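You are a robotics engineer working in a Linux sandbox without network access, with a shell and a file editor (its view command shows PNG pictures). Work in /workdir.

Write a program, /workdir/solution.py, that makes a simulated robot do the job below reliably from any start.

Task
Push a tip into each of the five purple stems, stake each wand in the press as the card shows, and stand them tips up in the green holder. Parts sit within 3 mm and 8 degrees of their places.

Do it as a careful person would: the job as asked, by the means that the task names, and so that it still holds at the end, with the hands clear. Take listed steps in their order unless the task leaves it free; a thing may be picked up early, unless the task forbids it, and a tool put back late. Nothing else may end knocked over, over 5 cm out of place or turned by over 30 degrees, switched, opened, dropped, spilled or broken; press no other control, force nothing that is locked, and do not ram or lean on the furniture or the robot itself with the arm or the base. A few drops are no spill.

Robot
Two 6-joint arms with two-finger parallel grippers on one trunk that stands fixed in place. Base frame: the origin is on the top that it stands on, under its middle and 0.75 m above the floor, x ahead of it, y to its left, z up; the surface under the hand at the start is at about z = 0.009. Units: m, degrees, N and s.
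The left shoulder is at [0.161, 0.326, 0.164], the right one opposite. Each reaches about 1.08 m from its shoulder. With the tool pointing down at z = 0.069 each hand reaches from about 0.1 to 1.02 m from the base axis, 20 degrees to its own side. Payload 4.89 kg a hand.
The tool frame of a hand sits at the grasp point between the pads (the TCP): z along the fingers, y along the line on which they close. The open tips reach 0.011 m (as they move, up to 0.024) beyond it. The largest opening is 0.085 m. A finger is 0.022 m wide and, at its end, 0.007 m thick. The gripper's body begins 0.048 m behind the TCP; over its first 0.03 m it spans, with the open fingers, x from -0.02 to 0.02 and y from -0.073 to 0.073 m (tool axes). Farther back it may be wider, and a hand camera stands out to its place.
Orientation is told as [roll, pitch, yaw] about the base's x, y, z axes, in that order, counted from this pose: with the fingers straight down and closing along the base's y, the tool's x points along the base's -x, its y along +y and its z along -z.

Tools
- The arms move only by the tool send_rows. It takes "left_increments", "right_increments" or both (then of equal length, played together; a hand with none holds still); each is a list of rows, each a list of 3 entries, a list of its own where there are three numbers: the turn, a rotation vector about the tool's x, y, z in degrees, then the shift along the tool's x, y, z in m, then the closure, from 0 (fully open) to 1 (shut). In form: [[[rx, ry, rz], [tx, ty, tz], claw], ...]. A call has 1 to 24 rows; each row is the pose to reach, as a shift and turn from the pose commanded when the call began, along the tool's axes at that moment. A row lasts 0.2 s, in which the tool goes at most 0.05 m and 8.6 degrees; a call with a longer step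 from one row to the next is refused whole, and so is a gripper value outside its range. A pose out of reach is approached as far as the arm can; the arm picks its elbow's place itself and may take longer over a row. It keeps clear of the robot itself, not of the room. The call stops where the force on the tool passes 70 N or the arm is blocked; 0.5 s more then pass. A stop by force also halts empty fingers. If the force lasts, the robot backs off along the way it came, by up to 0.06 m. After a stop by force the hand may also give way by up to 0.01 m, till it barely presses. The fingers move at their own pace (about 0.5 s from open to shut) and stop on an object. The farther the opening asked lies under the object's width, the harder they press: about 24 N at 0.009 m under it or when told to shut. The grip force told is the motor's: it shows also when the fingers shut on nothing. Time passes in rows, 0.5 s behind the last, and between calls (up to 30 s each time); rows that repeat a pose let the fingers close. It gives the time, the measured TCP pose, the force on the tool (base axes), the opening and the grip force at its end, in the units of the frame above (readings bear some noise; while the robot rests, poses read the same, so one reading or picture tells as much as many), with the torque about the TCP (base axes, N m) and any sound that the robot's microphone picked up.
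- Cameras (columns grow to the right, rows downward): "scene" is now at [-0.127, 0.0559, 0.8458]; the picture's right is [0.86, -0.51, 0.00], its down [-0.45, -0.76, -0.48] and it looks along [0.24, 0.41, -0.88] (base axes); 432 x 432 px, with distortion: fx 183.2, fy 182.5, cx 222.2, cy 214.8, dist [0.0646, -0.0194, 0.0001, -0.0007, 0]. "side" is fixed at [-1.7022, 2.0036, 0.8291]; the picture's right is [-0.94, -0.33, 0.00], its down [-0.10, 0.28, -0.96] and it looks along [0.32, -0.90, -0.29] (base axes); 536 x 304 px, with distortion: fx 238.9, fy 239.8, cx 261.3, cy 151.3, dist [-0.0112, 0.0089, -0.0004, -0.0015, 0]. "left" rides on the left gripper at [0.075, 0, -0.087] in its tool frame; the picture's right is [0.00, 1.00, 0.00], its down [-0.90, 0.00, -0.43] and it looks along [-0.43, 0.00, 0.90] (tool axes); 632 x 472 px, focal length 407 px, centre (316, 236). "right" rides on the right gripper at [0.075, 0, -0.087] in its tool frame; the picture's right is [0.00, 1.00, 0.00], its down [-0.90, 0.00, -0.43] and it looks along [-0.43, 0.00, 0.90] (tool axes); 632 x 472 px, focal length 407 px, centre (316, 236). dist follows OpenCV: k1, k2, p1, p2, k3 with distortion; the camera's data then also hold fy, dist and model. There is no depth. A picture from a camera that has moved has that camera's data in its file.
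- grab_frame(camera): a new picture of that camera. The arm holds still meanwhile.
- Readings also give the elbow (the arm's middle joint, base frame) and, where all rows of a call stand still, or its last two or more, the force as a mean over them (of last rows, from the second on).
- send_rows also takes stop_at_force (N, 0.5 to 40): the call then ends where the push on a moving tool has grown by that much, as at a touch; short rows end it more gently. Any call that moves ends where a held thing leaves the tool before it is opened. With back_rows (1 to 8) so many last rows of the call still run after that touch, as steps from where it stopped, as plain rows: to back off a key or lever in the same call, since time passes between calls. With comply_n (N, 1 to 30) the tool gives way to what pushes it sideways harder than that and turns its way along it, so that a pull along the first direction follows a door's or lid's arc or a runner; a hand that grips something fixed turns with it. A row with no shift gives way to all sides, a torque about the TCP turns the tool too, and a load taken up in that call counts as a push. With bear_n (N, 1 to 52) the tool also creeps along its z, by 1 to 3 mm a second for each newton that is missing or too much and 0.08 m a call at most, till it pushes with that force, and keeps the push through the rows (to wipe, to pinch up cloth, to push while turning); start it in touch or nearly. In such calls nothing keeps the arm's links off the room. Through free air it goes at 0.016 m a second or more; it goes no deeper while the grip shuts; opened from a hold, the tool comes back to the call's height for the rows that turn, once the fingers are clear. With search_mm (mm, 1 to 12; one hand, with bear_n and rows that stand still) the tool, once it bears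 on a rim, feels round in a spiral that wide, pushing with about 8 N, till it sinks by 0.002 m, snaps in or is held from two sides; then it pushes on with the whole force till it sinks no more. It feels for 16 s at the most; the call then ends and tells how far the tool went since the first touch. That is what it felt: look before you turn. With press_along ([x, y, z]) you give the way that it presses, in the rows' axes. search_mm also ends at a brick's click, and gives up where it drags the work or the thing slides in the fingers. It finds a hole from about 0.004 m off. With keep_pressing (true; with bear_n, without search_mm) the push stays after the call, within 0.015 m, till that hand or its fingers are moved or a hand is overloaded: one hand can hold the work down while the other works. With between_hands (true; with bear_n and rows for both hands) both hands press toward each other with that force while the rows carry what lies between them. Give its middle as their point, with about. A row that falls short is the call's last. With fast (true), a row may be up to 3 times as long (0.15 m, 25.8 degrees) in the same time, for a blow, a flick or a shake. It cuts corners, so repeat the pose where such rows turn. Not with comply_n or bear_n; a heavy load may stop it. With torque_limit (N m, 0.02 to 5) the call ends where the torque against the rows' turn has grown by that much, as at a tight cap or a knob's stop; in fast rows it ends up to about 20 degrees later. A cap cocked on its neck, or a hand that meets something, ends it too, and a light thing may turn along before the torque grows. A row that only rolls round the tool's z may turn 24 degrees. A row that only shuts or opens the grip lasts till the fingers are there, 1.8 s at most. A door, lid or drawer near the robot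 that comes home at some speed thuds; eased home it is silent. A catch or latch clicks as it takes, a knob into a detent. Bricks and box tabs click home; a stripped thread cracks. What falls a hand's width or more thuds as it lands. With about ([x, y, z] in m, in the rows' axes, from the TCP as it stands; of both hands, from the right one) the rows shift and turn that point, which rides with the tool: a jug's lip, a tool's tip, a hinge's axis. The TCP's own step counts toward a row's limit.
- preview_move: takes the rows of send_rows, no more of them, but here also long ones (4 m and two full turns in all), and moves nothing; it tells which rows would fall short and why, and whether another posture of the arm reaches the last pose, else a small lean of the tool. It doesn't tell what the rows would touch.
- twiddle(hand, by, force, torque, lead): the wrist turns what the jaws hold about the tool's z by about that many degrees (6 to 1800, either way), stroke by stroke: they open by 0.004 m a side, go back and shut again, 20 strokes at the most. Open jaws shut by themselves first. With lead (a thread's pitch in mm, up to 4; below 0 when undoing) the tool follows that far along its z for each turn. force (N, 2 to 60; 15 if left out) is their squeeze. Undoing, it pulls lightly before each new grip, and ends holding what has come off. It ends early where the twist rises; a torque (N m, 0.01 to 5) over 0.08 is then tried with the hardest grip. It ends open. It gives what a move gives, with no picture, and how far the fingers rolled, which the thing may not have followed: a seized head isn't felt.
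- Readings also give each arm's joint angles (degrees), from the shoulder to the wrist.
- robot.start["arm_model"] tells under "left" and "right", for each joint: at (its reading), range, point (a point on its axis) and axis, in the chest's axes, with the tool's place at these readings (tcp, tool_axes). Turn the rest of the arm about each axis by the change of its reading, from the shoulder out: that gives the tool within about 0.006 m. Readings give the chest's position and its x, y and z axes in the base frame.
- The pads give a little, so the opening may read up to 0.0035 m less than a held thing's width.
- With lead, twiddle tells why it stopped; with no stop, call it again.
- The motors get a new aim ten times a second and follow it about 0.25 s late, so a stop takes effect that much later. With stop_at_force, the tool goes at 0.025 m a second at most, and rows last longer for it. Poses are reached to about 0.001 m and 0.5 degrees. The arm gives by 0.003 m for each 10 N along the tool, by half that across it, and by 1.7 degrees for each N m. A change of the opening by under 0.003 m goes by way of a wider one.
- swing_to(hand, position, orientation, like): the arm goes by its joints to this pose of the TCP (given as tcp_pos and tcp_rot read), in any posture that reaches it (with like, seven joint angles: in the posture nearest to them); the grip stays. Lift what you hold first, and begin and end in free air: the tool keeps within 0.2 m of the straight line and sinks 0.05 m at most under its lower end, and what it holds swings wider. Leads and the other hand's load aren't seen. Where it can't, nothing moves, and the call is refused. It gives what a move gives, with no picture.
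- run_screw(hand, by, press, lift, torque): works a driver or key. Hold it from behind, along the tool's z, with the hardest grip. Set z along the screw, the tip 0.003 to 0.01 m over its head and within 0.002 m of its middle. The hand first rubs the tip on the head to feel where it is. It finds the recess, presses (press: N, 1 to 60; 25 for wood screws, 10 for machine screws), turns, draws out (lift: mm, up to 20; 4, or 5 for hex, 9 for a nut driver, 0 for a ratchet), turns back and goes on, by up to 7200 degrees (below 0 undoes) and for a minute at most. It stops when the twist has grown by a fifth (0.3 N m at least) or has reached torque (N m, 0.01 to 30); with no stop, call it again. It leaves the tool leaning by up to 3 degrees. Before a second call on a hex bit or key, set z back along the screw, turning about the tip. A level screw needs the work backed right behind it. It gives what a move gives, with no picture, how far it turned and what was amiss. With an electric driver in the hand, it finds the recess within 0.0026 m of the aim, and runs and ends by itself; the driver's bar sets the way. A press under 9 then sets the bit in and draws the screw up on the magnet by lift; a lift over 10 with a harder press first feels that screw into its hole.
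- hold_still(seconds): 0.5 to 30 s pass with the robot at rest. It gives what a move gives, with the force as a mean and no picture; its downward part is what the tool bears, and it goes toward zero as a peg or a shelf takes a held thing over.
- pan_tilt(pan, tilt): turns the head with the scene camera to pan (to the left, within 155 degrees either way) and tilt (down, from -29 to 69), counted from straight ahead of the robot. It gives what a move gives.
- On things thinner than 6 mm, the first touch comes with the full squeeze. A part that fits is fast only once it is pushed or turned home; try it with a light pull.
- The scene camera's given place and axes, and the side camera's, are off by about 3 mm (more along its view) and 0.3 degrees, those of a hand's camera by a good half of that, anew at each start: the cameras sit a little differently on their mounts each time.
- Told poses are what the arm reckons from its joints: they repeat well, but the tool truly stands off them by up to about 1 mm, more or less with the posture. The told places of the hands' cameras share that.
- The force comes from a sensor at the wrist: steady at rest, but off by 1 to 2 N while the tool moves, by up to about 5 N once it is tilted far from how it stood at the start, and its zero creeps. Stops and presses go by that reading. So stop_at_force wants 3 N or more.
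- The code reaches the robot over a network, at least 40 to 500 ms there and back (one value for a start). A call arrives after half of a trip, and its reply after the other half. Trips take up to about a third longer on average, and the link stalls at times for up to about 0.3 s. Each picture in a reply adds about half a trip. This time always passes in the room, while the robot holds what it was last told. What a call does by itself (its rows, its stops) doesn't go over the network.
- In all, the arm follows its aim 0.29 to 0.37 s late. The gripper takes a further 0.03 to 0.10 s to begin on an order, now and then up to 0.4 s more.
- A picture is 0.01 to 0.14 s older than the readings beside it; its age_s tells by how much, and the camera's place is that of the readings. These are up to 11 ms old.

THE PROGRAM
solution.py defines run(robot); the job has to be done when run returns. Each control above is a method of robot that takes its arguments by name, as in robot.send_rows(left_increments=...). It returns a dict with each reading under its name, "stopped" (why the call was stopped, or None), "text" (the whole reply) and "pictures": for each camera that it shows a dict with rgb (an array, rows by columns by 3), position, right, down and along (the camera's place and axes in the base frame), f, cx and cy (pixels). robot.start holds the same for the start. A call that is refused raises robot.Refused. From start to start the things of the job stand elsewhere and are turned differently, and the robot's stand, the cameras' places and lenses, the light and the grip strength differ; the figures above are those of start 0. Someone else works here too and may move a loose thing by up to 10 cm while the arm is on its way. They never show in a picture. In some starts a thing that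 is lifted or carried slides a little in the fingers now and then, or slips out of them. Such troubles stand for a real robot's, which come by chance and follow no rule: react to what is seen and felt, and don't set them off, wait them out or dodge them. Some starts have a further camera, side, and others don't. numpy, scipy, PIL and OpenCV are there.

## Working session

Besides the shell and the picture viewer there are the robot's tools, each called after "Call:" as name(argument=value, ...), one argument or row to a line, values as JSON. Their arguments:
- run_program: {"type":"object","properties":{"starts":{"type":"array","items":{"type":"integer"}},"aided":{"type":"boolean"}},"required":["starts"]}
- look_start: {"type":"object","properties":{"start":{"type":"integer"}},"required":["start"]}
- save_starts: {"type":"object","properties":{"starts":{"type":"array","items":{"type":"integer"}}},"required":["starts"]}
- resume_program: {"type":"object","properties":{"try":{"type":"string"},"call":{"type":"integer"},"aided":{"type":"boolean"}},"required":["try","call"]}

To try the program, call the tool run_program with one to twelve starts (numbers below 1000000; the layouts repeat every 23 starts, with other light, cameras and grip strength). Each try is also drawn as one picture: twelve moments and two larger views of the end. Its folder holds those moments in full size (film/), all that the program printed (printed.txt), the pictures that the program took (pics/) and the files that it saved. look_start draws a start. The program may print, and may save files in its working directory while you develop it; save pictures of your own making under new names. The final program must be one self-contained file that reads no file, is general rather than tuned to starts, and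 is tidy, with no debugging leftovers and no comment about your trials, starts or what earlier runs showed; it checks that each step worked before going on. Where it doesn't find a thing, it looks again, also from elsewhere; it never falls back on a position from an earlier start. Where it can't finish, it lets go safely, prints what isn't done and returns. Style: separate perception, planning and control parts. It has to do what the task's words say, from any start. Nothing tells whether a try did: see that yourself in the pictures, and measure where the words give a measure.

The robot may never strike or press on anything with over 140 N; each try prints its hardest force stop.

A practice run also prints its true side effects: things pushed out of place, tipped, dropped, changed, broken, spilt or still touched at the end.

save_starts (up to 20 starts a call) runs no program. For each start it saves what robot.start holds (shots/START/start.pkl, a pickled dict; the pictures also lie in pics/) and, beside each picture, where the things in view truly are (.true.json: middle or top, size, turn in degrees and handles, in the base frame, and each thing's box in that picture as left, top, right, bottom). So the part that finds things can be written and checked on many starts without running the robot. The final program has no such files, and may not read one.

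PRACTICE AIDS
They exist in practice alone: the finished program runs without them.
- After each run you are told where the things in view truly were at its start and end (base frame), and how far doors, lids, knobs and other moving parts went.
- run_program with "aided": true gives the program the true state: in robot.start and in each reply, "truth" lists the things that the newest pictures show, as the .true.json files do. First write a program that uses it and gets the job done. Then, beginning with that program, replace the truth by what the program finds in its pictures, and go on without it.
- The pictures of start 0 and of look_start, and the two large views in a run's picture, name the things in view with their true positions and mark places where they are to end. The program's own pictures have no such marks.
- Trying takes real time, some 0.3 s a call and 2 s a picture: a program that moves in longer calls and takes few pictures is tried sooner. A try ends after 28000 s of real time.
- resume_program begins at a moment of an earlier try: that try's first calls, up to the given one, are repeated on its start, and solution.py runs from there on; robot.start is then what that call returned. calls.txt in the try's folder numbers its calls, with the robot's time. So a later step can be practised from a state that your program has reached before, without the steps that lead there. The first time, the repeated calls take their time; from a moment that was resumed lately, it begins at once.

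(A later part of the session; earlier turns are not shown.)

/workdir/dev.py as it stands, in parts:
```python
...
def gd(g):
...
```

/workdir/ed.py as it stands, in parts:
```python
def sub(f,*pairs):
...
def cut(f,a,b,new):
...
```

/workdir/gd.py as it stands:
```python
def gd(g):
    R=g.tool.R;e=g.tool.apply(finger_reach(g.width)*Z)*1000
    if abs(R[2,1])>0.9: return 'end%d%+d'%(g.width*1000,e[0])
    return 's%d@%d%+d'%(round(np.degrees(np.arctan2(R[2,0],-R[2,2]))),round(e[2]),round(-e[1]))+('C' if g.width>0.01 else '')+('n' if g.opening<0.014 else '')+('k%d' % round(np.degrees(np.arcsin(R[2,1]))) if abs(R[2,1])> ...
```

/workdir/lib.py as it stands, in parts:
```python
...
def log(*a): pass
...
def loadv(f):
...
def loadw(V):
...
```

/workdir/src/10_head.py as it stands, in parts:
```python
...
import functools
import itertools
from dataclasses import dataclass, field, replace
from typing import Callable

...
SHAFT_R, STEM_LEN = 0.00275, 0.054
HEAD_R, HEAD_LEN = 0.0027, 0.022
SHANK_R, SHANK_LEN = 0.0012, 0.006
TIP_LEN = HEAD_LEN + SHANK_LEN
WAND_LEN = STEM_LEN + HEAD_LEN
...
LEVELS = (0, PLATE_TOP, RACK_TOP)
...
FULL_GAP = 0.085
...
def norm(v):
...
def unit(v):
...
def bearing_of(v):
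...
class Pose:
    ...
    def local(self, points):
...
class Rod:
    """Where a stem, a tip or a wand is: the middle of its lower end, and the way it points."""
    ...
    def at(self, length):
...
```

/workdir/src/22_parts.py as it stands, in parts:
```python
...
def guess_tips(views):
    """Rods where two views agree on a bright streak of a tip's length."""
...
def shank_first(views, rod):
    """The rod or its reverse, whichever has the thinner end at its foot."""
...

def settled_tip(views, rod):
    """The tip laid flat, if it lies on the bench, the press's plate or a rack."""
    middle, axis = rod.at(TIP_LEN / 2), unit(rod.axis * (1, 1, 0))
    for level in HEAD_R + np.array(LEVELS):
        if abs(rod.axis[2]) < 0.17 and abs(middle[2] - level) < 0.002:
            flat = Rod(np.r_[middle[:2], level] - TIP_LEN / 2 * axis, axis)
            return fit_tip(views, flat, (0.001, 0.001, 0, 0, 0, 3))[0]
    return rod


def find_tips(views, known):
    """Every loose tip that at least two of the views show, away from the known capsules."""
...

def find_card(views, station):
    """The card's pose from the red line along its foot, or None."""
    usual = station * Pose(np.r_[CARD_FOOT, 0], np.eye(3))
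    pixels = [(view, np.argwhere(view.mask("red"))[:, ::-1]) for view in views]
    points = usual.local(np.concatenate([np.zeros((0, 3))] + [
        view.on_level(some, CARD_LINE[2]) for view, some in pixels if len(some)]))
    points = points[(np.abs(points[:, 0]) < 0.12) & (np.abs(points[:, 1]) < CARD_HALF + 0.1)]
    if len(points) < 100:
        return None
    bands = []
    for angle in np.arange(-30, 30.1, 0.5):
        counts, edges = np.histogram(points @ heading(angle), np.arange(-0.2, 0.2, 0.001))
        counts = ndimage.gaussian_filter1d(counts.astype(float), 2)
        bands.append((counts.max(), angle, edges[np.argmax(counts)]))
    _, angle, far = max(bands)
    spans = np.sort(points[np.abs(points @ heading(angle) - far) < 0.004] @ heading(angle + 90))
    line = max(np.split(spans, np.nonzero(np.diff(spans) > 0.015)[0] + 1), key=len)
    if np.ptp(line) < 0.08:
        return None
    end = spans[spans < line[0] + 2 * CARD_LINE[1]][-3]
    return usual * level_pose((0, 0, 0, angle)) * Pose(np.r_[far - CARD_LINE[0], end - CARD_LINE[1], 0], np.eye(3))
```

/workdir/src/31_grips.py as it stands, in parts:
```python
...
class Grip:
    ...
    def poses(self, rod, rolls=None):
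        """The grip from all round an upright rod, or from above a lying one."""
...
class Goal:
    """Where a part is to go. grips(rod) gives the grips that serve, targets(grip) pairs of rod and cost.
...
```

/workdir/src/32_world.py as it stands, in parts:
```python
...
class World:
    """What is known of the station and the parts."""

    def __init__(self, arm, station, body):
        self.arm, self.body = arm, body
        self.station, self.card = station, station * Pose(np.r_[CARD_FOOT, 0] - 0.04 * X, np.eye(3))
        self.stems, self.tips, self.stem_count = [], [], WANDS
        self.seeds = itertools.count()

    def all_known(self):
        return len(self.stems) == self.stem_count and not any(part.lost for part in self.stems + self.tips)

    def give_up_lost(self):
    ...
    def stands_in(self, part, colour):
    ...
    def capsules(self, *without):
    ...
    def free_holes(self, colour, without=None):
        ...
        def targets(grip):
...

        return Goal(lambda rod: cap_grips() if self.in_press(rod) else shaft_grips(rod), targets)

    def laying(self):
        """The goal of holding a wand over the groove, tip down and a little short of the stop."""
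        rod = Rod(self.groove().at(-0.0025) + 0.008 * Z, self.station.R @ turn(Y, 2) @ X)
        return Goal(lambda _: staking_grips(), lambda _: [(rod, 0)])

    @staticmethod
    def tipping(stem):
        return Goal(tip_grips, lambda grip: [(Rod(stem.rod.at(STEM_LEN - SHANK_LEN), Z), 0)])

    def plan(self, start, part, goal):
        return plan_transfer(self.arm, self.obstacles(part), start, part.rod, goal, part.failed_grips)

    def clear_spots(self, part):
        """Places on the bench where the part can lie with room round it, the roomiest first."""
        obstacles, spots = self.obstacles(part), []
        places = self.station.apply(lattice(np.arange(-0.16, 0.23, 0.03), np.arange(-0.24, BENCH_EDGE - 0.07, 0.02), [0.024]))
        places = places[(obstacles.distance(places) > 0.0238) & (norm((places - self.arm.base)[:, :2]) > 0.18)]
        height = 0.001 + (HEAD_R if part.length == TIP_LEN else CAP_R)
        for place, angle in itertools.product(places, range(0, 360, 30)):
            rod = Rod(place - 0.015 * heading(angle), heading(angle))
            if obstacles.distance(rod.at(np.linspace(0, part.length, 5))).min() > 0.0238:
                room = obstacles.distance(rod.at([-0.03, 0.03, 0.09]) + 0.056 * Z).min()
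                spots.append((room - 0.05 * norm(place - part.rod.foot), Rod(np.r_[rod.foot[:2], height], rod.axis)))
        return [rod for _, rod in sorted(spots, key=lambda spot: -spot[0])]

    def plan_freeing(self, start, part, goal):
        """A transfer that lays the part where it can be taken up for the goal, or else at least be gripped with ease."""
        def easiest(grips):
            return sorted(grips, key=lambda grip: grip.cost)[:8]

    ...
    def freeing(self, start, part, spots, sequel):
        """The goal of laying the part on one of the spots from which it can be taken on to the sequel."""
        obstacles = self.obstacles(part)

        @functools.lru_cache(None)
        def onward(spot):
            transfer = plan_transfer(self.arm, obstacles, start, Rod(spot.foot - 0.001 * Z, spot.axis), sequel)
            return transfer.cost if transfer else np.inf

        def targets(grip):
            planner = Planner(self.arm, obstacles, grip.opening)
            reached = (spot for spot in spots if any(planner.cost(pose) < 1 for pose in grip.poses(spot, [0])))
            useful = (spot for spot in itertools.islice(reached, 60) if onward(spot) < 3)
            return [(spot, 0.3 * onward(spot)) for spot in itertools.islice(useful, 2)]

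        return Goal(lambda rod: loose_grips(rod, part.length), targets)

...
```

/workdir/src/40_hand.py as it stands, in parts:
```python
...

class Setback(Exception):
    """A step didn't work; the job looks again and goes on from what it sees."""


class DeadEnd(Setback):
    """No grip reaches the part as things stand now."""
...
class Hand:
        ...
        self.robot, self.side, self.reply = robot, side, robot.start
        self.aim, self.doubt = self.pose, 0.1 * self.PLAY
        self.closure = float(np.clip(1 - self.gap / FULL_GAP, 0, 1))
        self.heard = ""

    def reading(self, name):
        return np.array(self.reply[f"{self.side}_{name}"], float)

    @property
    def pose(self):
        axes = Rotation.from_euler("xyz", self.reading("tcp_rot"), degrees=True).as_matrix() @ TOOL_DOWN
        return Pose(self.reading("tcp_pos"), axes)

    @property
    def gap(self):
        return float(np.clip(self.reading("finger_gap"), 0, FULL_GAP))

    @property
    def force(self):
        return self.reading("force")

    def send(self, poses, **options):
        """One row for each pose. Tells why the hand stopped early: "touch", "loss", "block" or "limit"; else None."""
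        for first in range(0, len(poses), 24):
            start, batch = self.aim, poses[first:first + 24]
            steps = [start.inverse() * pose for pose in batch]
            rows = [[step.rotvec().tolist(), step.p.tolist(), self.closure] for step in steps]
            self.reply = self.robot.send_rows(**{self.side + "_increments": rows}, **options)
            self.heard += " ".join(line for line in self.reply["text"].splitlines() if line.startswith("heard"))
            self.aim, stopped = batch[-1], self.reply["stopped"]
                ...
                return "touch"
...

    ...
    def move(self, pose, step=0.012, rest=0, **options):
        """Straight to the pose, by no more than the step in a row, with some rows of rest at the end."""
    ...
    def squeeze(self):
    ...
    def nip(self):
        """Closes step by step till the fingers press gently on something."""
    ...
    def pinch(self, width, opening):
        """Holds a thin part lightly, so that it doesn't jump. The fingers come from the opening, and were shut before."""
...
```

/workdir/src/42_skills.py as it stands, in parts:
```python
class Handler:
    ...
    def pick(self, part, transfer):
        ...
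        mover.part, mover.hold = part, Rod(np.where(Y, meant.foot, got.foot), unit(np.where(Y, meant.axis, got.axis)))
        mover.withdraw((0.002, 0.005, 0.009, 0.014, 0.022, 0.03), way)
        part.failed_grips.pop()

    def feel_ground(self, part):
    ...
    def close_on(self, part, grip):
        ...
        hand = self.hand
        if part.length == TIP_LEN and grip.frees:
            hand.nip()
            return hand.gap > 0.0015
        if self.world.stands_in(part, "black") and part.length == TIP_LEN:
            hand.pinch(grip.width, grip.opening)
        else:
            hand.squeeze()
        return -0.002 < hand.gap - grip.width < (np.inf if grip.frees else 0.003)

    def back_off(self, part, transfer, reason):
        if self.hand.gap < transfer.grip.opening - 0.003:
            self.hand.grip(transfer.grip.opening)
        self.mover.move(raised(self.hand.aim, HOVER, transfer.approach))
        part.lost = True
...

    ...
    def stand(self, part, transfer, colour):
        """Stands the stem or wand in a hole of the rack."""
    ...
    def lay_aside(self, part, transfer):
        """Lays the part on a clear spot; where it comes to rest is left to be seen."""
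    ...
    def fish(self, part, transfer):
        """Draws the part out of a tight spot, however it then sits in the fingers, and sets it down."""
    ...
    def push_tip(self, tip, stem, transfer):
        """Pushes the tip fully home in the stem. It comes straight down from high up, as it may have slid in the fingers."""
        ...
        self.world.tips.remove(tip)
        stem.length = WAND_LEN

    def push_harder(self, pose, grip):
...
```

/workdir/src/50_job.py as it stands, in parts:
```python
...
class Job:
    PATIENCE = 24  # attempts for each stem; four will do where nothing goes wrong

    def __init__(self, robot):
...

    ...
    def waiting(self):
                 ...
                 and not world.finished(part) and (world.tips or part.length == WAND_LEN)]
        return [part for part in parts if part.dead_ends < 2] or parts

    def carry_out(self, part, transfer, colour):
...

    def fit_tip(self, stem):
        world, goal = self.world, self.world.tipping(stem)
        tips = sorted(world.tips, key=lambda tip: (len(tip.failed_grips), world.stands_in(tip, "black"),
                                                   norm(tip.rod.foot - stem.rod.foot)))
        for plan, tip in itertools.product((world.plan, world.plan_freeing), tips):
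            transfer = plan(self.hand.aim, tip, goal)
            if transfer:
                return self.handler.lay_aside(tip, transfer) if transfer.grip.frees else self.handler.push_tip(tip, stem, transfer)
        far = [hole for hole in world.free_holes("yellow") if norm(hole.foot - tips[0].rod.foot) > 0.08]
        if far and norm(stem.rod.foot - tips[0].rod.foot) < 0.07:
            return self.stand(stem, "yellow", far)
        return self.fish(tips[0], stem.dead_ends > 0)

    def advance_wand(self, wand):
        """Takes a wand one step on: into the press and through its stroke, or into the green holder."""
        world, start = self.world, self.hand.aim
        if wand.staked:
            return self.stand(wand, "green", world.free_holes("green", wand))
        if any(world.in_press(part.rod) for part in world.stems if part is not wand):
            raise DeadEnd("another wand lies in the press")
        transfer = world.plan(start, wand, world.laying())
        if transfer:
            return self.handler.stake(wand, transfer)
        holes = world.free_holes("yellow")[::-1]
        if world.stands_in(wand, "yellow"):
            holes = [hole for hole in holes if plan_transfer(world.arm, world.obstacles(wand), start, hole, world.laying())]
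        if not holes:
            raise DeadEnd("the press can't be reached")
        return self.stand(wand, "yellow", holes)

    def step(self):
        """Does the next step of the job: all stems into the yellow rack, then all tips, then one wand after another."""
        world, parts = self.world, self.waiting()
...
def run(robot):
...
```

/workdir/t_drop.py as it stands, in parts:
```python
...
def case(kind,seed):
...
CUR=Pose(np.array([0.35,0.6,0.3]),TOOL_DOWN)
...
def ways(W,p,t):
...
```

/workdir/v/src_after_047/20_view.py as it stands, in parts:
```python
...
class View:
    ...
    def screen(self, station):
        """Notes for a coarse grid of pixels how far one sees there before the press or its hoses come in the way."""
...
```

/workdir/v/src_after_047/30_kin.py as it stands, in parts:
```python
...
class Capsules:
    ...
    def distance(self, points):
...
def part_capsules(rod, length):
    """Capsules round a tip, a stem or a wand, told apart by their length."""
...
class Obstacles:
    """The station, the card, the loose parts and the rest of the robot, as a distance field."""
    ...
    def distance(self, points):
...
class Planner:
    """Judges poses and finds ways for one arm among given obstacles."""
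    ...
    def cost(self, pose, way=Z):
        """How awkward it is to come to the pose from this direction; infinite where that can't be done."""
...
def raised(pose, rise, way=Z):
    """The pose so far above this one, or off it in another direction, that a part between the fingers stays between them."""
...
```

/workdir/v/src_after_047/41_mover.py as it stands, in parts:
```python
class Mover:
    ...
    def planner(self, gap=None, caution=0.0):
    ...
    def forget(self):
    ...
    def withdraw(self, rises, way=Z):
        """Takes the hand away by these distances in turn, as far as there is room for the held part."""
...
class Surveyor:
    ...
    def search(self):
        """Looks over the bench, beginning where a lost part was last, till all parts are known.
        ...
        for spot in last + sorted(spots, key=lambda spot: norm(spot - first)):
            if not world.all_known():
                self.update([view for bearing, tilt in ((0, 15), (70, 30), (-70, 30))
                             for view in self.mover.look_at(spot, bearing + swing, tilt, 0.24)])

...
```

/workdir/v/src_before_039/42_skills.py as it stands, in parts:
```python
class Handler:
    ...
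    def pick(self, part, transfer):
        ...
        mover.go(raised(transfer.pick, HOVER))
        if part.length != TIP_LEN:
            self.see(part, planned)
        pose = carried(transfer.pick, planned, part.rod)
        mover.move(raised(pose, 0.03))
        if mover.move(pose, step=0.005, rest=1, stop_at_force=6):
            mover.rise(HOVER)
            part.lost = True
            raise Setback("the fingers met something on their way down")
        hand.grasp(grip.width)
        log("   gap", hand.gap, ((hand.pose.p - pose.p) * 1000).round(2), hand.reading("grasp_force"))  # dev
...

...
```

```bash
cd /workdir; cp -r src v/src_after_050; cat ed.py; cat > x.py <<'E'
from ed import *
sub('42_skills.py','''        if part.length == TIP_LEN and grip.frees:
            hand.nip()
            return hand.gap > 0.0015
        if self.world.stands_in(part, "black") and part.length == TIP_LEN:
            hand.pinch(grip.width, grip.opening)
        else:
            hand.squeeze()
        return -0.002 < hand.gap - grip.width < (np.inf if grip.frees else 0.003)
''','''        if part.length != TIP_LEN:
            hand.squeeze()
        elif self.world.stands_in(part, "black"):
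            hand.pinch(grip.width, grip.opening)
        else:
            hand.nip()
        askew = 0.0015 < hand.gap < 0.008 if part.length == TIP_LEN else -0.002 + grip.width < hand.gap < 0.026
        return -0.002 < hand.gap - grip.width < 0.003 or (grip.frees and askew)
''',
'''        mover.withdraw((0.002, 0.005, 0.009, 0.014, 0.022, 0.03), way)
        part.failed_grips.pop()
''','''        if grip.frees and mover.move(raised(hand.aim, 0.005, way), step=0.002, stop_at_force=8):
            mover.forget()
            self.back_off(part, transfer, "the part doesn't come free")
        mover.withdraw((0.002, 0.005, 0.009, 0.014, 0.022, 0.03), way)
        part.failed_grips.pop()
''',
'''        if self.hand.gap < transfer.grip.opening - 0.003:
            self.hand.grip(transfer.grip.opening)
''','''        if self.hand.closure > 1 - (transfer.grip.opening - 0.001) / FULL_GAP:
            self.hand.grip(transfer.grip.opening)
''',
'''        stem.length = WAND_LEN
''','''        stem.length, stem.attempts = WAND_LEN, 0
''')
sub('32_world.py','''    @staticmethod
    def tipping(stem):
        return Goal(tip_grips, lambda grip: [(Rod(stem.rod.at(STEM_LEN - SHANK_LEN), Z), 0)])
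''','''    @staticmethod
    def tipping(hole):
        """The goal of pushing a tip into a stem that stands in this hole."""
        return Goal(tip_grips, lambda grip: [(Rod(hole.at(STEM_LEN - SHANK_LEN), Z), 0)])

    def supposing(self, stem, hole):
        """The world as it would be with the stem in this hole."""
        world = copy.copy(self)
        world.stems = [replace(part, rod=hole) if part is stem else part for part in self.stems]
        return world

    def takes_fallen_tip(self, stem, hole):
        """Whether there is room at this hole for the slanted hand that brings a tip which has lain flat."""
        obstacles, goal = self.supposing(stem, hole).obstacles(), self.tipping(hole)
        return any(Planner(self.arm, obstacles, grip.opening).cost(pose) < 1.5
                   for grip in goal.grips(Rod(hole.foot, X)) for target, _ in goal.targets(grip) for pose in grip.poses(target))
''',
'''        obstacles = self.obstacles(part)

        @functools''','''        obstacles, deadline = self.obstacles(part), time.process_time() + self.THINKING_TIME

        @functools''',
'''            reached = (spot for spot in spots if any(planner.cost(pose) < 1 for pose in grip.poses(spot, [0])))
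''','''            reached = (spot for spot in itertools.takewhile(lambda _: time.process_time() < deadline, spots)
                       if any(planner.cost(pose) < 1 for pose in grip.poses(spot, [0])))
''',
'''    """What is known of the station and the parts."""
''','''    """What is known of the station and the parts."""

    THINKING_TIME = 25  # seconds for finding a spot to lay a part on
''')
sub('10_head.py','import itertools\n','import itertools\nimport time\n')
cut('50_job.py','    def fit_tip(self, stem):','    def advance_wand','''    def fit_tip(self, stem):
        world = self.world
        tips = sorted(world.tips, key=lambda tip: (len(tip.failed_grips), world.stands_in(tip, "black"),
                                                   norm(tip.rod.foot - stem.rod.foot)))
        for tip in tips:
            transfer = world.plan(self.hand.aim, tip, world.tipping(stem.rod))
            if transfer:
                return self.handler.push_tip(tip, stem, transfer)
        return self.make_way(stem, tips)

    def make_way(self, stem, tips):
        """None of the tips can be brought to the stem: moves the stem to a hole where that is easier, or else a tip."""
        world, start = self.world, self.hand.aim
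        holes = sorted(world.free_holes("yellow"), key=lambda hole: -norm(hole.foot - tips[0].rod.foot))
        holes = [hole for hole in holes if world.takes_fallen_tip(stem, hole)]
        for tip, hole in itertools.product(tips, holes):
            if world.supposing(stem, hole).plan(start, tip, world.tipping(hole)):
                return self.stand(stem, "yellow", [hole])
        if not world.takes_fallen_tip(stem, stem.rod):
            if not holes:
                raise DeadEnd("other parts stand in the way")
            return self.stand(stem, "yellow", holes)
        for tip in tips:
            transfer = world.plan_freeing(start, tip, world.tipping(stem.rod))
            if transfer:
                return self.handler.lay_aside(tip, transfer)
        far = [hole for hole in holes if norm(hole.foot - tips[0].rod.foot) > 0.08]
        if far and norm(stem.rod.foot - tips[0].rod.foot) < 0.07:
            return self.stand(stem, "yellow", far)
        return self.fish(tips[0], stem.dead_ends > 0)

''')
E
python3 x.py; python3 build.py dev.py; cat t_drop.py | head -40
```

```text
def sub(f,*pairs):
    f='/workdir/src/'+f;s=open(f).read()
    for a,b in zip(pairs[::2],pairs[1::2]):
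        assert a in s,(f,a[:60]);s=s.replace(a,b)
    open(f,'w').write(s)
def cut(f,a,b,new):
    f='/workdir/src/'+f;s=open(f).read();i=s.index(a);j=s.index(b,i+1) if b else len(s)
    open(f,'w').write(s[:i]+new+s[j:])
2343 lines
# offline coverage of dropped parts: python3 t_drop.py kind a b
from t_plan import *
def profile(length):
    s=np.arange(0,length+1e-6,0.001)
    if length==TIP_LEN: return s,np.interp(s,[0,0.006,0.0061,0.015,0.021,0.028],[0.0012,0.0012,0.0021,0.0027,0.0023,0.0012]),0.016
    return s,np.where(s<=CAP_LEN+1e-6,CAP_R,SHAFT_R),0.016
def rest(W,g,length,c):
    ob=W.obstacles();low=ob.boxes[(ob.boxes[:,5]<=0.0225)]
    a=heading(g.uniform(0,360));s,r,com=profile(length);xy=W.station.local(c)+np.outer(s-com,a)
    dx=np.maximum(np.maximum(low[:,0]-xy[:,:1],xy[:,:1]-low[:,1]),0);dy=np.maximum(np.maximum(low[:,2]-xy[:,1:2],xy[:,1:2]-low[:,3]),0)
    need=np.where((dx==0)&(dy==0),low[:,5],0).max(1)+r
    sl=np.r_[0,np.linspace(-0.8,0.8,161)];z=(need-sl[:,None]*(s-com)).max(1)+1e-6*abs(sl);k=z.argmin()
    if abs(sl[k])>0.7: return None
    ax=unit(a+sl[k]*Z);rod=Rod(np.r_[c[:2],z[k]]-com*ax,ax)
    F=rod_frame(rod);P=np.concatenate([F.apply(drum(rr,ss,ss)[:36:3]) for ss,rr in zip(s[::2],r[::2])])
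    return rod if ob.distance(P).min()>-0.0012 and norm((P-A.base)[:,:2]).min()>0.075 and W.station.local(rod.at(com))[1]<0.425 else None
def case(kind,seed):
    g=np.random.default_rng(seed);W=empty(g.choice([0.07,0.37,0.42,0.42,0.47,0.47,0.52]));H=W.holes('yellow');T=W.holes('black')
    W.card=W.station*level_pose((0.25+g.uniform(-0.02,0.03),0.225,0,g.uniform(-4,4)))
    n=g.integers(0,5)
    if kind=='stem': W.stems=[Part(H[i],STEM_LEN) for i in g.permutation(5)[:4]];W.tips=[Part(h,TIP_LEN) for h in T];L=STEM_LEN
    if kind=='tip': W.stems=[Part(H[i],WAND_LEN if i<4 else STEM_LEN) for i in range(5)];L=TIP_LEN
    if kind=='wand': W.stems=[Part(H[i],WAND_LEN) for i in range(n)]+[Part(h,WAND_LEN,True) for h in W.holes('green')[:4-n]];L=WAND_LEN
    while True:
        if kind=='stem': c=np.r_[g.normal(0.06,0.10),g.normal(0.29,0.075),0]
        if kind=='tip': c=np.r_[g.uniform(-0.03,0.15)+g.normal(0,0.025),g.normal(0.32,0.04),0]
        if kind=='wand': c=np.r_[g.normal(0.0,0.06),g.uniform(-0.28,0.32),0]
        rod=rest(W,g,L,W.station.apply(c))
        if rod: break
    p=Part(rod,L);(W.tips if kind=='tip' else W.stems).append(p);return W,p
CUR=Pose(np.array([0.35,0.6,0.3]),TOOL_DOWN)
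def solve(W,p):
    goal=W.tipping([s for s in W.stems if s.length==STEM_LEN][0]) if p.length==TIP_LEN else W.standing(W.free_holes('yellow',p))
    return W.plan(CUR,p,goal) or W.plan_freeing(CUR,p,goal)
def ways(W,p,t):
    above=raised(t.pick,HOVER,t.approach)
    if not Planner(A,W.obstacles(),t.grip.opening).way(CUR,above): return 'NOWAY1'
    P=Planner(A,W.obstacles(p),t.grip.width,part_capsules(p.rod.moved(t.pick.inverse()),p.length))
    least=min(P.load_room(t.pick),0)-0.001;e=[t.pick]+list(itertools.takewhile(lambda q:P.load_room(q)>least,(raised(t.pick,r,t.approach) for r in (0.002,0.005,0.009,0.014,0.022,0.03))))
    return '' if P.way(e[-1],raised(t.place,0.03)) else 'NOWAY2'
```

```bash
cd /workdir; cat > tt.py <<'E'
# find_tips on recorded search triples, against truth
from lib import *
import sys
def triples(d):
    L=open(d+'/log.txt').read().splitlines();run=[]
    for l in L:
        m=re.search(r'view (\d+)',l)
        if m: run.append(int(m[1]))
        elif 'tip?' in l and len(run)>=3: yield run[-3:];run=[]
        elif 'pick' in l or 'PRINT' in l: run=[]
def cases():
    for s in (46,48,49,50,51,53,56,57,58,60,62):
        T=list(triples('runs/050_start%d'%s))
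        for t in T[::max(1,len(T)//6)][:7]: yield s,t
if __name__=='__main__':
  C=list(cases());k=int(sys.argv[1]);t0=time.time()
  for s,t in C[k::2]:
    V=[loadv('runs/050_start%d/v%03d.pkl'%(s,n)) for n in t];W=loadw(V[-1]);vs=[v.screen(W.station) for v in V]
    fx=Obstacles(W.station,W.card,W.body)
    F=[r for r in find_tips(vs,W.body+W.capsules()) if fx.distance(r.at([0.018,TIP_LEN])).min()>0.0005]
    TR=[x for v in V for x in v.truth if x['name']=='doe foot tip'];o=''
    for r in F:
        x=min(TR,key=lambda x:norm(x['centre']-r.at(0.014)),default=None)
        e=(r.at(0.014)-x['centre'])*1000 if x else np.full(3,99.)
        o+=' | FALSE' if norm(e)>12 else ' | e%s lean %.0f/%s'%(e.round(1),r.lean,x.get('tilt'))
    print(s,t[-1],o,flush=True)
  print(time.time()-t0)
E
(python3 tt.py 0 > p1.txt & python3 tt.py 1 > p2.txt; wait); sort -n p1.txt p2.txt | sed 's/  */ /g'| paste - - | cut -c1-170
```

```text
46 203 | e[ 0.1 0. -0.3] lean 90/90	48 516 
48 545 	48 567 | FALSE
49 1007 | e[-2.3 -0.8 -0.3] lean 90/90	49 1169 | e[-0.5 -0. -0.3] lean 90/90
49 153 | e[-1.1 0.5 -0.3] lean 90/90	49 371 | e[-0.9 -0.3 -0.3] lean 90/90 | e[-1. -0.3 -0.3] lean 90/90
49 520 | e[-0.4 1. -0.3] lean 90/90	49 675 | e[-2.6 -1.4 2.4] lean 109/90
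49 822 | e[-1.1 0.5 -0.3] lean 90/90	50 141 
50 238 | e[-0.4 -1.4 3.8] lean 109/90 | e[-0.1 -0.3 -0.3] lean 90/90	50 292 | e[-1.4 -0.3 -0.3] lean 90/90
50 402 	50 602 | FALSE
50 724 	50 797 
51 197 | e[-0.9 -0.5 -0.3] lean 90/90	51 281 
51 301 | e[-0.4 0.2 -0.3] lean 90/90	51 316 | e[-0.4 0.2 -0.3] lean 90/90
51 496 | e[-0.3 0.1 -0.3] lean 90/90	51 513 
51 527 | e[-0.3 0.3 -0.3] lean 90/90	53 157 | e[ 0.8 0.6 -0.3] lean 90/90
53 174 | e[ 0.3 0. -0.3] lean 90/90	53 286 
53 315 	53 339 | FALSE
53 450 	53 520 
56 207 | e[ 0.1 -0.1 -0.3] lean 90/90	56 323 | e[-0.5 1.1 -0.3] lean 90/90 | e[-0.5 1.1 -0.3] lean 90/90
56 405 | e[-0.2 1.5 -0.3] lean 90/90	56 472 | e[-0.5 -0.9 -0.3] lean 90/90
56 557 | e[-0.4 -0.7 -0.3] lean 90/90 | e[ 0.5 -0.2 3.4] lean 107/90	56 642 | e[-0.4 0.8 -0.3] lean 90/90
57 1070 | e[-0.7 1.5 -0.3] lean 90/90 | e[-1. 1.5 -0.3] lean 90/90	57 1202 | e[-0.8 0.7 -0.3] lean 90/90 | e[0.1 0.6 2.3] lean 90/90 | e[-0.8 0.7 -0.3] lean 90/90
57 1330 | e[-0.7 1.1 -0.3] lean 90/90 | e[-0.3 1.9 -0.3] lean 90/90	57 227 | e[-1.4 0.7 -0.3] lean 90/90
57 382 	57 485 | e[-1. 1. -0.3] lean 90/90 | e[-0.7 1.3 -0.3] lean 90/90
57 652 | e[-0.3 1.1 -0.3] lean 90/90 | e[ 0.4 1.2 -0.3] lean 90/90	58 169 | e[-0.4 0.5 -0.3] lean 90/90
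58 296 	58 384 | e[ 0.3 -0.3 -0.3] lean 90/90
58 457 | e[ 0.2 -1.2 -0.3] lean 90/90	58 535 | e[-0.6 -0.5 -0.3] lean 90/90
58 609 | e[-0.7 0.9 -0.3] lean 90/90	58 697 | e[ 0.6 -0.4 -0.3] lean 90/90
60 101 | e[-0.8 0.8 -0.3] lean 90/90	60 141 | e[-1.2 -0. 2. ] lean 95/90
60 216 | e[ 0.6 -0.6 -0.3] lean 90/90	60 234 
60 351 	60 724 | e[-0.4 -0.3 -0.3] lean 90/90
60 744 	62 1090 
62 1329 | e[ 0. -0.6 -0.3] lean 90/90	62 1561 | e[-0.2 0.5 -0.3] lean 90/90 | e[-0.2 0.5 -0.3] lean 90/90
62 220 | e[ 1.1 -0.5 -0.3] lean 90/90	62 495 | e[-0. -0.2 -0.3] lean 90/90
62 801 	93.50989389419556
98.62743258476257	
```

```bash
cd /workdir; cat > x.py <<'E'
from ed import *
cut('22_parts.py','def settled_tip','def find_card','''def likeliest_tip(views, guess):
    """The tip near the guess that fits the views best, rather one that lies flat; and its support."""
    rod, fit = fit_tip(views, guess, (0.002,) * 3 + (8,) * 3)
    if fit.support() < 0.65:
        return rod, 0
    rod, fit = fit_tip(views, shank_first(views, rod), (0.001,) * 3 + (4,) * 3)
    results, middle, axis = [(rod, fit.support() - 0.08)], rod.at(TIP_LEN / 2), unit(rod.axis * (1, 1, 0))
    for level in HEAD_R + np.array(LEVELS):
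        if abs(rod.axis[2]) < 0.55 and abs(middle[2] - level) < 0.006:
            flat, _ = fit_tip(views, Rod(np.r_[middle[:2], level] - TIP_LEN / 2 * axis, axis), (0.002, 0.002, 0, 0, 0, 5))
            flat, fit = fit_tip(views, shank_first(views, flat), (0.001, 0.001, 0, 0, 0, 3))
            results.append((flat, fit.support()))
    log("   tip?", rod.at(0.014).round(4), rod.axis.round(2), [round(result[1], 2) for result in results])  # dev
    return max(results, key=lambda result: result[1])


def find_tips(views, known):
    """Every loose tip that at least two of the views show, away from the known capsules; the clearest first."""
    def apart(rod, capsules):
        return Capsules(capsules).distance(rod.at([TIP_LEN / 2]))[0] > 0.001

    tips, taken = [], list(known)
    results = [likeliest_tip(views, guess) for guess in guess_tips(views) if apart(guess, known)]
    for rod, support in sorted(results, key=lambda result: -result[1]):
        if support > 0.8 and apart(rod, taken):
            tips.append(rod)
            taken += part_capsules(rod, TIP_LEN)
    return tips


''')
E
python3 x.py; sed -i "s/o+=' | FALSE' if/o+=' | FALSE %s %.0f'%(W.station.local(r.at(0.014)).round(3),r.lean) if/" tt.py; (python3 tt.py 0 > p1.txt & python3 tt.py 1 > p2.txt; wait); sort -n p1.txt p2.txt | sed 's/  */ /g;s/ -0.3\] lean 90.90/]/g'| paste - - - | cut -c1-190
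```

```text
46 203 | e[ 0.1 0.]	48 516 	48 545 
48 567 	49 1007 | e[-2.3 -0.9]	49 1169 | e[-0.6 -0.1]
49 153 	49 371 | e[-1. -0.3]	49 520 | e[-0.4 1.]
49 675 | e[-1.5 -0.]	49 822 | e[-1. 0.8 0.6] lean 90/90	50 141 
50 238 | e[ 0.2 -0.4]	50 292 | e[-1. -0.2 -0.1] lean 95/90	50 402 
50 602 	50 724 	50 797 
51 197 | e[-0.7 -0.7 1. ] lean 86/90	51 281 	51 301 | e[-0.3 0.2]
51 316 | e[-0.4 0.2]	51 496 | e[-0.5 0.1 0.5] lean 85/90	51 513 
51 527 | e[-0.5 0.1 0.9] lean 86/90	53 157 | e[ 0.8 0.6]	53 174 | e[ 0.3 0.]
53 286 	53 315 	53 339 | FALSE [ 0.186 -0.105 0.052] 124
53 450 	53 520 	56 207 | e[ 0.1 -0.1]
56 323 | e[-0.5 1.2]	56 405 | e[-0.2 1.5]	56 472 | e[-0.5 -0.9]
56 557 | e[-0.4 -0.7]	56 642 | e[-0.4 0.8]	57 1070 | e[-1. 1.5] | e[-0.7 1.5]
57 1202 | e[0.1 0.6 2.3] lean 90/90 | e[-0.8 0.8]	57 1330 | e[-0.3 1.9] | e[-0.7 1.1]	57 227 | e[-1.4 0.7]
57 382 	57 485 | e[-0.7 1.3] | e[-1. 0.9]	57 652 | e[ 0.4 1.2] | e[-0.3 1.1]
58 169 | e[-0.4 0.5]	58 296 	58 384 | e[ 0.3 -0.3]
58 457 | e[ 0.2 -1.3]	58 535 | e[-0.6 -0.5]	58 609 | e[-0.7 0.9]
58 697 | e[ 0.5 -0.4]	60 101 | e[-0.8 0.9]	60 141 | e[-0.2 0.1]
60 216 	60 234 	60 351 
60 724 | e[-0.4 -0.3]	60 744 	62 1090 
62 1329 | e[ 0. -0.6]	62 1561 | e[-0.1 0.5]	62 220 | e[ 1.1 -0.5]
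62 495 | e[-0. -0.2]	62 801 	169.87300062179565
186.68349981307983		
```

```bash
cd /workdir; cat > x.py <<'E'
from ed import *
cut('22_parts.py','def likeliest_tip','def find_card','''def likeliest_tip(views, guess):
    """The tip near the guess that fits the views best, rather one that lies flat; and its support."""
    rod, fit = fit_tip(views, guess, (0.002,) * 3 + (8,) * 3)
    if fit.support() < 0.65:
        return rod, 0
    rod, fit = fit_tip(views, shank_first(views, rod), (0.001,) * 3 + (4,) * 3)
    support, middle, axis = fit.support(), rod.at(TIP_LEN / 2), unit(rod.axis * (1, 1, 0))
    log("   tip?", middle.round(4), rod.axis.round(2), round(support, 2))  # dev
    for level in HEAD_R + 0.0002 + np.array(LEVELS):
        if abs(rod.axis[2]) < 0.55 and abs(middle[2] - level) < 0.006:
            flat, _ = fit_tip(views, Rod(np.r_[middle[:2], level] - TIP_LEN / 2 * axis, axis), (0.002, 0.002, 0, 0, 0, 5))
            flat, fit = fit_tip(views, shank_first(views, flat), (0.001, 0.001, 0, 0, 0, 3))
            if fit.support() > support - 0.25:
                return flat, max(support, fit.support())
    return rod, support - 0.08


def find_tips(views, known):
    """Every loose tip that at least two of the views show, away from the known capsules."""
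    def apart(rod):
        return Capsules(taken).distance(rod.at([TIP_LEN / 2]))[0] > 0.001

    tips, taken = [], list(known)
    for guess in filter(apart, guess_tips(views)):
        rod, support = likeliest_tip(views, guess)
        if support > 0.8 and apart(rod):
            tips.append(rod)
            taken += part_capsules(rod, TIP_LEN)
    return tips


''')
sub('50_job.py','''    PATIENCE = 24  # attempts for each stem; four will do where nothing goes wrong
''','''    PATIENCE = 16  # attempts for each stem, and again for each wand; two will do where nothing goes wrong
''','''        return [part for part in parts if part.dead_ends < 2] or parts
''','''        return [] if self.hand.overdue else [part for part in parts if part.dead_ends < 2] or parts
''')
sub('40_hand.py','''    def send(self, poses''','''    @property
    def overdue(self):
        return self.reply["clock"] - self.robot.start["clock"] > TIME_LIMIT

    def send(self, poses''','''class Setback(Exception):''','''TIME_LIMIT = 4500  # seconds after which no new step is begun


class Setback(Exception):''')
sub('41_mover.py','            if not world.all_known():\n','            if not world.all_known() and not self.mover.hand.overdue:\n')
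E
python3 x.py; python3 tt.py 0 > p1.txt &
cat > tw.py <<'E'
# offline tip recovery logic
from t_drop import *
class H:
    aim=CUR
class FH:
    def __init__(s,W,out): s.W=W;s.out=out
    def push_tip(s,tip,stem,t): s.out.append('PUSH %s c%.1f %s'%(gd(t.grip),t.cost,ways(s.W,tip,t)));s.W.tips.remove(tip);stem.length=WAND_LEN
    def lay_aside(s,p,t): s.out.append('aside %s c%.1f %s'%(gd(t.grip),t.cost,ways(s.W,p,t)));p.rod=Rod(t.target.foot-0.001*Z,t.target.axis)
    def stand(s,p,t,c): p.rod=min(s.W.holes(c),key=lambda h:norm(h.foot-t.target.foot));s.out.append('move%d'%round((s.W.station.local(p.rod.foot)[0]+0.024)/0.042))
    def fish(s,p,t): s.out.append('fish');p.rod=Rod(s.W.clear_spots(p)[0].foot-0.001*Z,s.W.clear_spots(p)[0].axis)
def play(W):
    J=Job.__new__(Job);out=[];J.world=W;J.hand=H;J.handler=FH(W,out)
    for _ in range(8):
        bare=[s for s in W.stems if s.length==STEM_LEN]
        if not bare or not W.tips: break
        s=bare[0];t0=time.process_time()
        if s.dead_ends==2: W.stems=bare;out.append('(wands away)')
        if s.dead_ends>2: out.append('FAIL');break
        try: J.fit_tip(s);s.dead_ends=0
        except DeadEnd as e:
            s.dead_ends+=1;out.append('DE')
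            for t in W.tips: t.lost=False
        out[-1]+=' %.0fs,'%(time.process_time()-t0)
    return ' '.join(out)
if __name__=='__main__':
  for k in range(int(sys.argv[1]),int(sys.argv[2])):
    W,p=case('tip',k);print(k,W.station.p[1],(W.station.local(p.rod.at(0.014))*1000).round().astype(int),round(bearing_of(p.rod.axis)),play(W),flush=True)
E
timeout 280 python3 tw.py 0 10; wait; sed 's/  */ /g;s/ -0.1\] lean 90.90/]/g' p1.txt| paste - - - | cut -c1-190
```

```text
0 0.47 [ 83 271  23] -66 PUSH s-75@19-1n c2.9  0s,
1 0.42 [ 19 309   3] 175 aside end28-9 c4.0  2s, PUSH s90@20+1 c1.6  0s,
2 0.47 [ 31 364  23] 68 PUSH s-65@19-3 c1.5  0s,
3 0.47 [ 65 311   3] 172 aside end28-9 c3.7  2s, PUSH s90@20+1 c1.4  0s,
4 0.47 [-57 322   3] -71 aside s95@17+1n c2.8  2s, PUSH s90@20+1 c1.4  1s,
5 0.47 [ 52 323   3] 147 aside s-90@14+0Ck60 c3.7  2s, PUSH s90@20+1 c1.4  1s,
6 0.42 [  7 316   3] -117 aside s90@10+0Ck30 c4.2  2s, PUSH s90@20+1 c1.5  1s,
7 0.52 [ 37 303  23] -136 aside s90@1+2n c1.8  26s, PUSH s90@20+1 c1.3  0s,
8 0.47 [ 56 312   3] 158 aside end28-9 c3.9  2s, PUSH s90@20+1 c1.3  0s,
9 0.42 [-21 421   3] -6 aside s-90@1+2n c2.7  3s, PUSH s90@20+1 c1.4  0s,
46 203 | e[ 0.1 -0.]	48 545 	49 153 | e[-1.2 0.6]
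49 520 | e[-0.4 1.]	49 822 | e[-1.1 0.4]	49 1169 | e[-0.5 0.1]
50 238 | e[ 0.2 -0.4]	50 402 	50 724 
51 197 | e[-0.9 -0.5]	51 301 | e[-0.5 0.2]	51 496 | e[-0.3 0.1]
51 527 | e[-0.2 0.3]	53 174 | e[ 0.3 0.1]	53 315 
53 450 	56 207 | e[ 0.1 -0.2]	56 405 | e[-0.2 1.4]
56 557 | e[-0.4 -0.8]	57 227 | e[-1.4 0.7]	57 485 | e[-1. 1.] | e[-0.7 1.3]
57 1070 | e[-0.7 1.5] | e[-1. 1.5]	57 1330 | e[-0.7 1.1] | e[-0.3 1.9]	58 296 
58 457 | e[ 0.2 -1.2]	58 609 | e[-0.6 0.8]	60 101 | e[-0.8 0.8]
60 216 | e[ 0.6 -0.6]	60 351 	60 744 
62 495 | e[-0. -0.2]	62 1090 	62 1561 | e[-0.1 0.5]
131.9034595489502		
```

```bash
cd /workdir; (timeout 200 python3 tw.py 10 35 > p1.txt & timeout 200 python3 tw.py 35 60 > p2.txt; wait); cat p1.txt p2.txt | grep -E 'DE|move|NOWAY|fish|[0-9][0-9]s,' | cut -c1-200; cat p1.txt p2.txt | wc -l
```

```text
11 0.07 [-34 298  23] 25 DE 2s, fish 13s, DE 2s, fish 14s, DE 3s, fish 30s, aside end28+9 c4.7  3s, PUSH s90@20+1 c2.0  1s,
14 0.37 [116 372  23] -86 aside s-85@1+1n c2.6  32s, PUSH s90@20+1 c1.5  1s,
15 0.52 [ -4 363  23] -79 aside s90@1+2n c2.8  12s, PUSH s90@20+1 c1.4  1s,
16 0.42 [163 342  23] 142 aside s-90@1+2n c2.4  31s, PUSH s90@20+1 c1.4  1s,
37 0.37 [118 341  23] -7 aside end27+0 c3.0  10s, PUSH s90@20+1 c1.5  1s,
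43 0.42 [ 71 361  23] -89 aside end27+0 c2.7  15s, PUSH s90@20+1 c1.4  1s,
44 0.47 [ 38 300  23] -16 aside s110@17-1n c3.1  13s, PUSH s90@20+1 c1.2  1s,
45 0.52 [ 56 340  23] -134 aside s95@17+1n c2.8  17s, PUSH s90@20+1 c1.4  1s,
57 0.07 [108 350  23] 68 aside s-90@1+2n c2.9  12s, PUSH s90@20+1 c1.5  1s,
34
```

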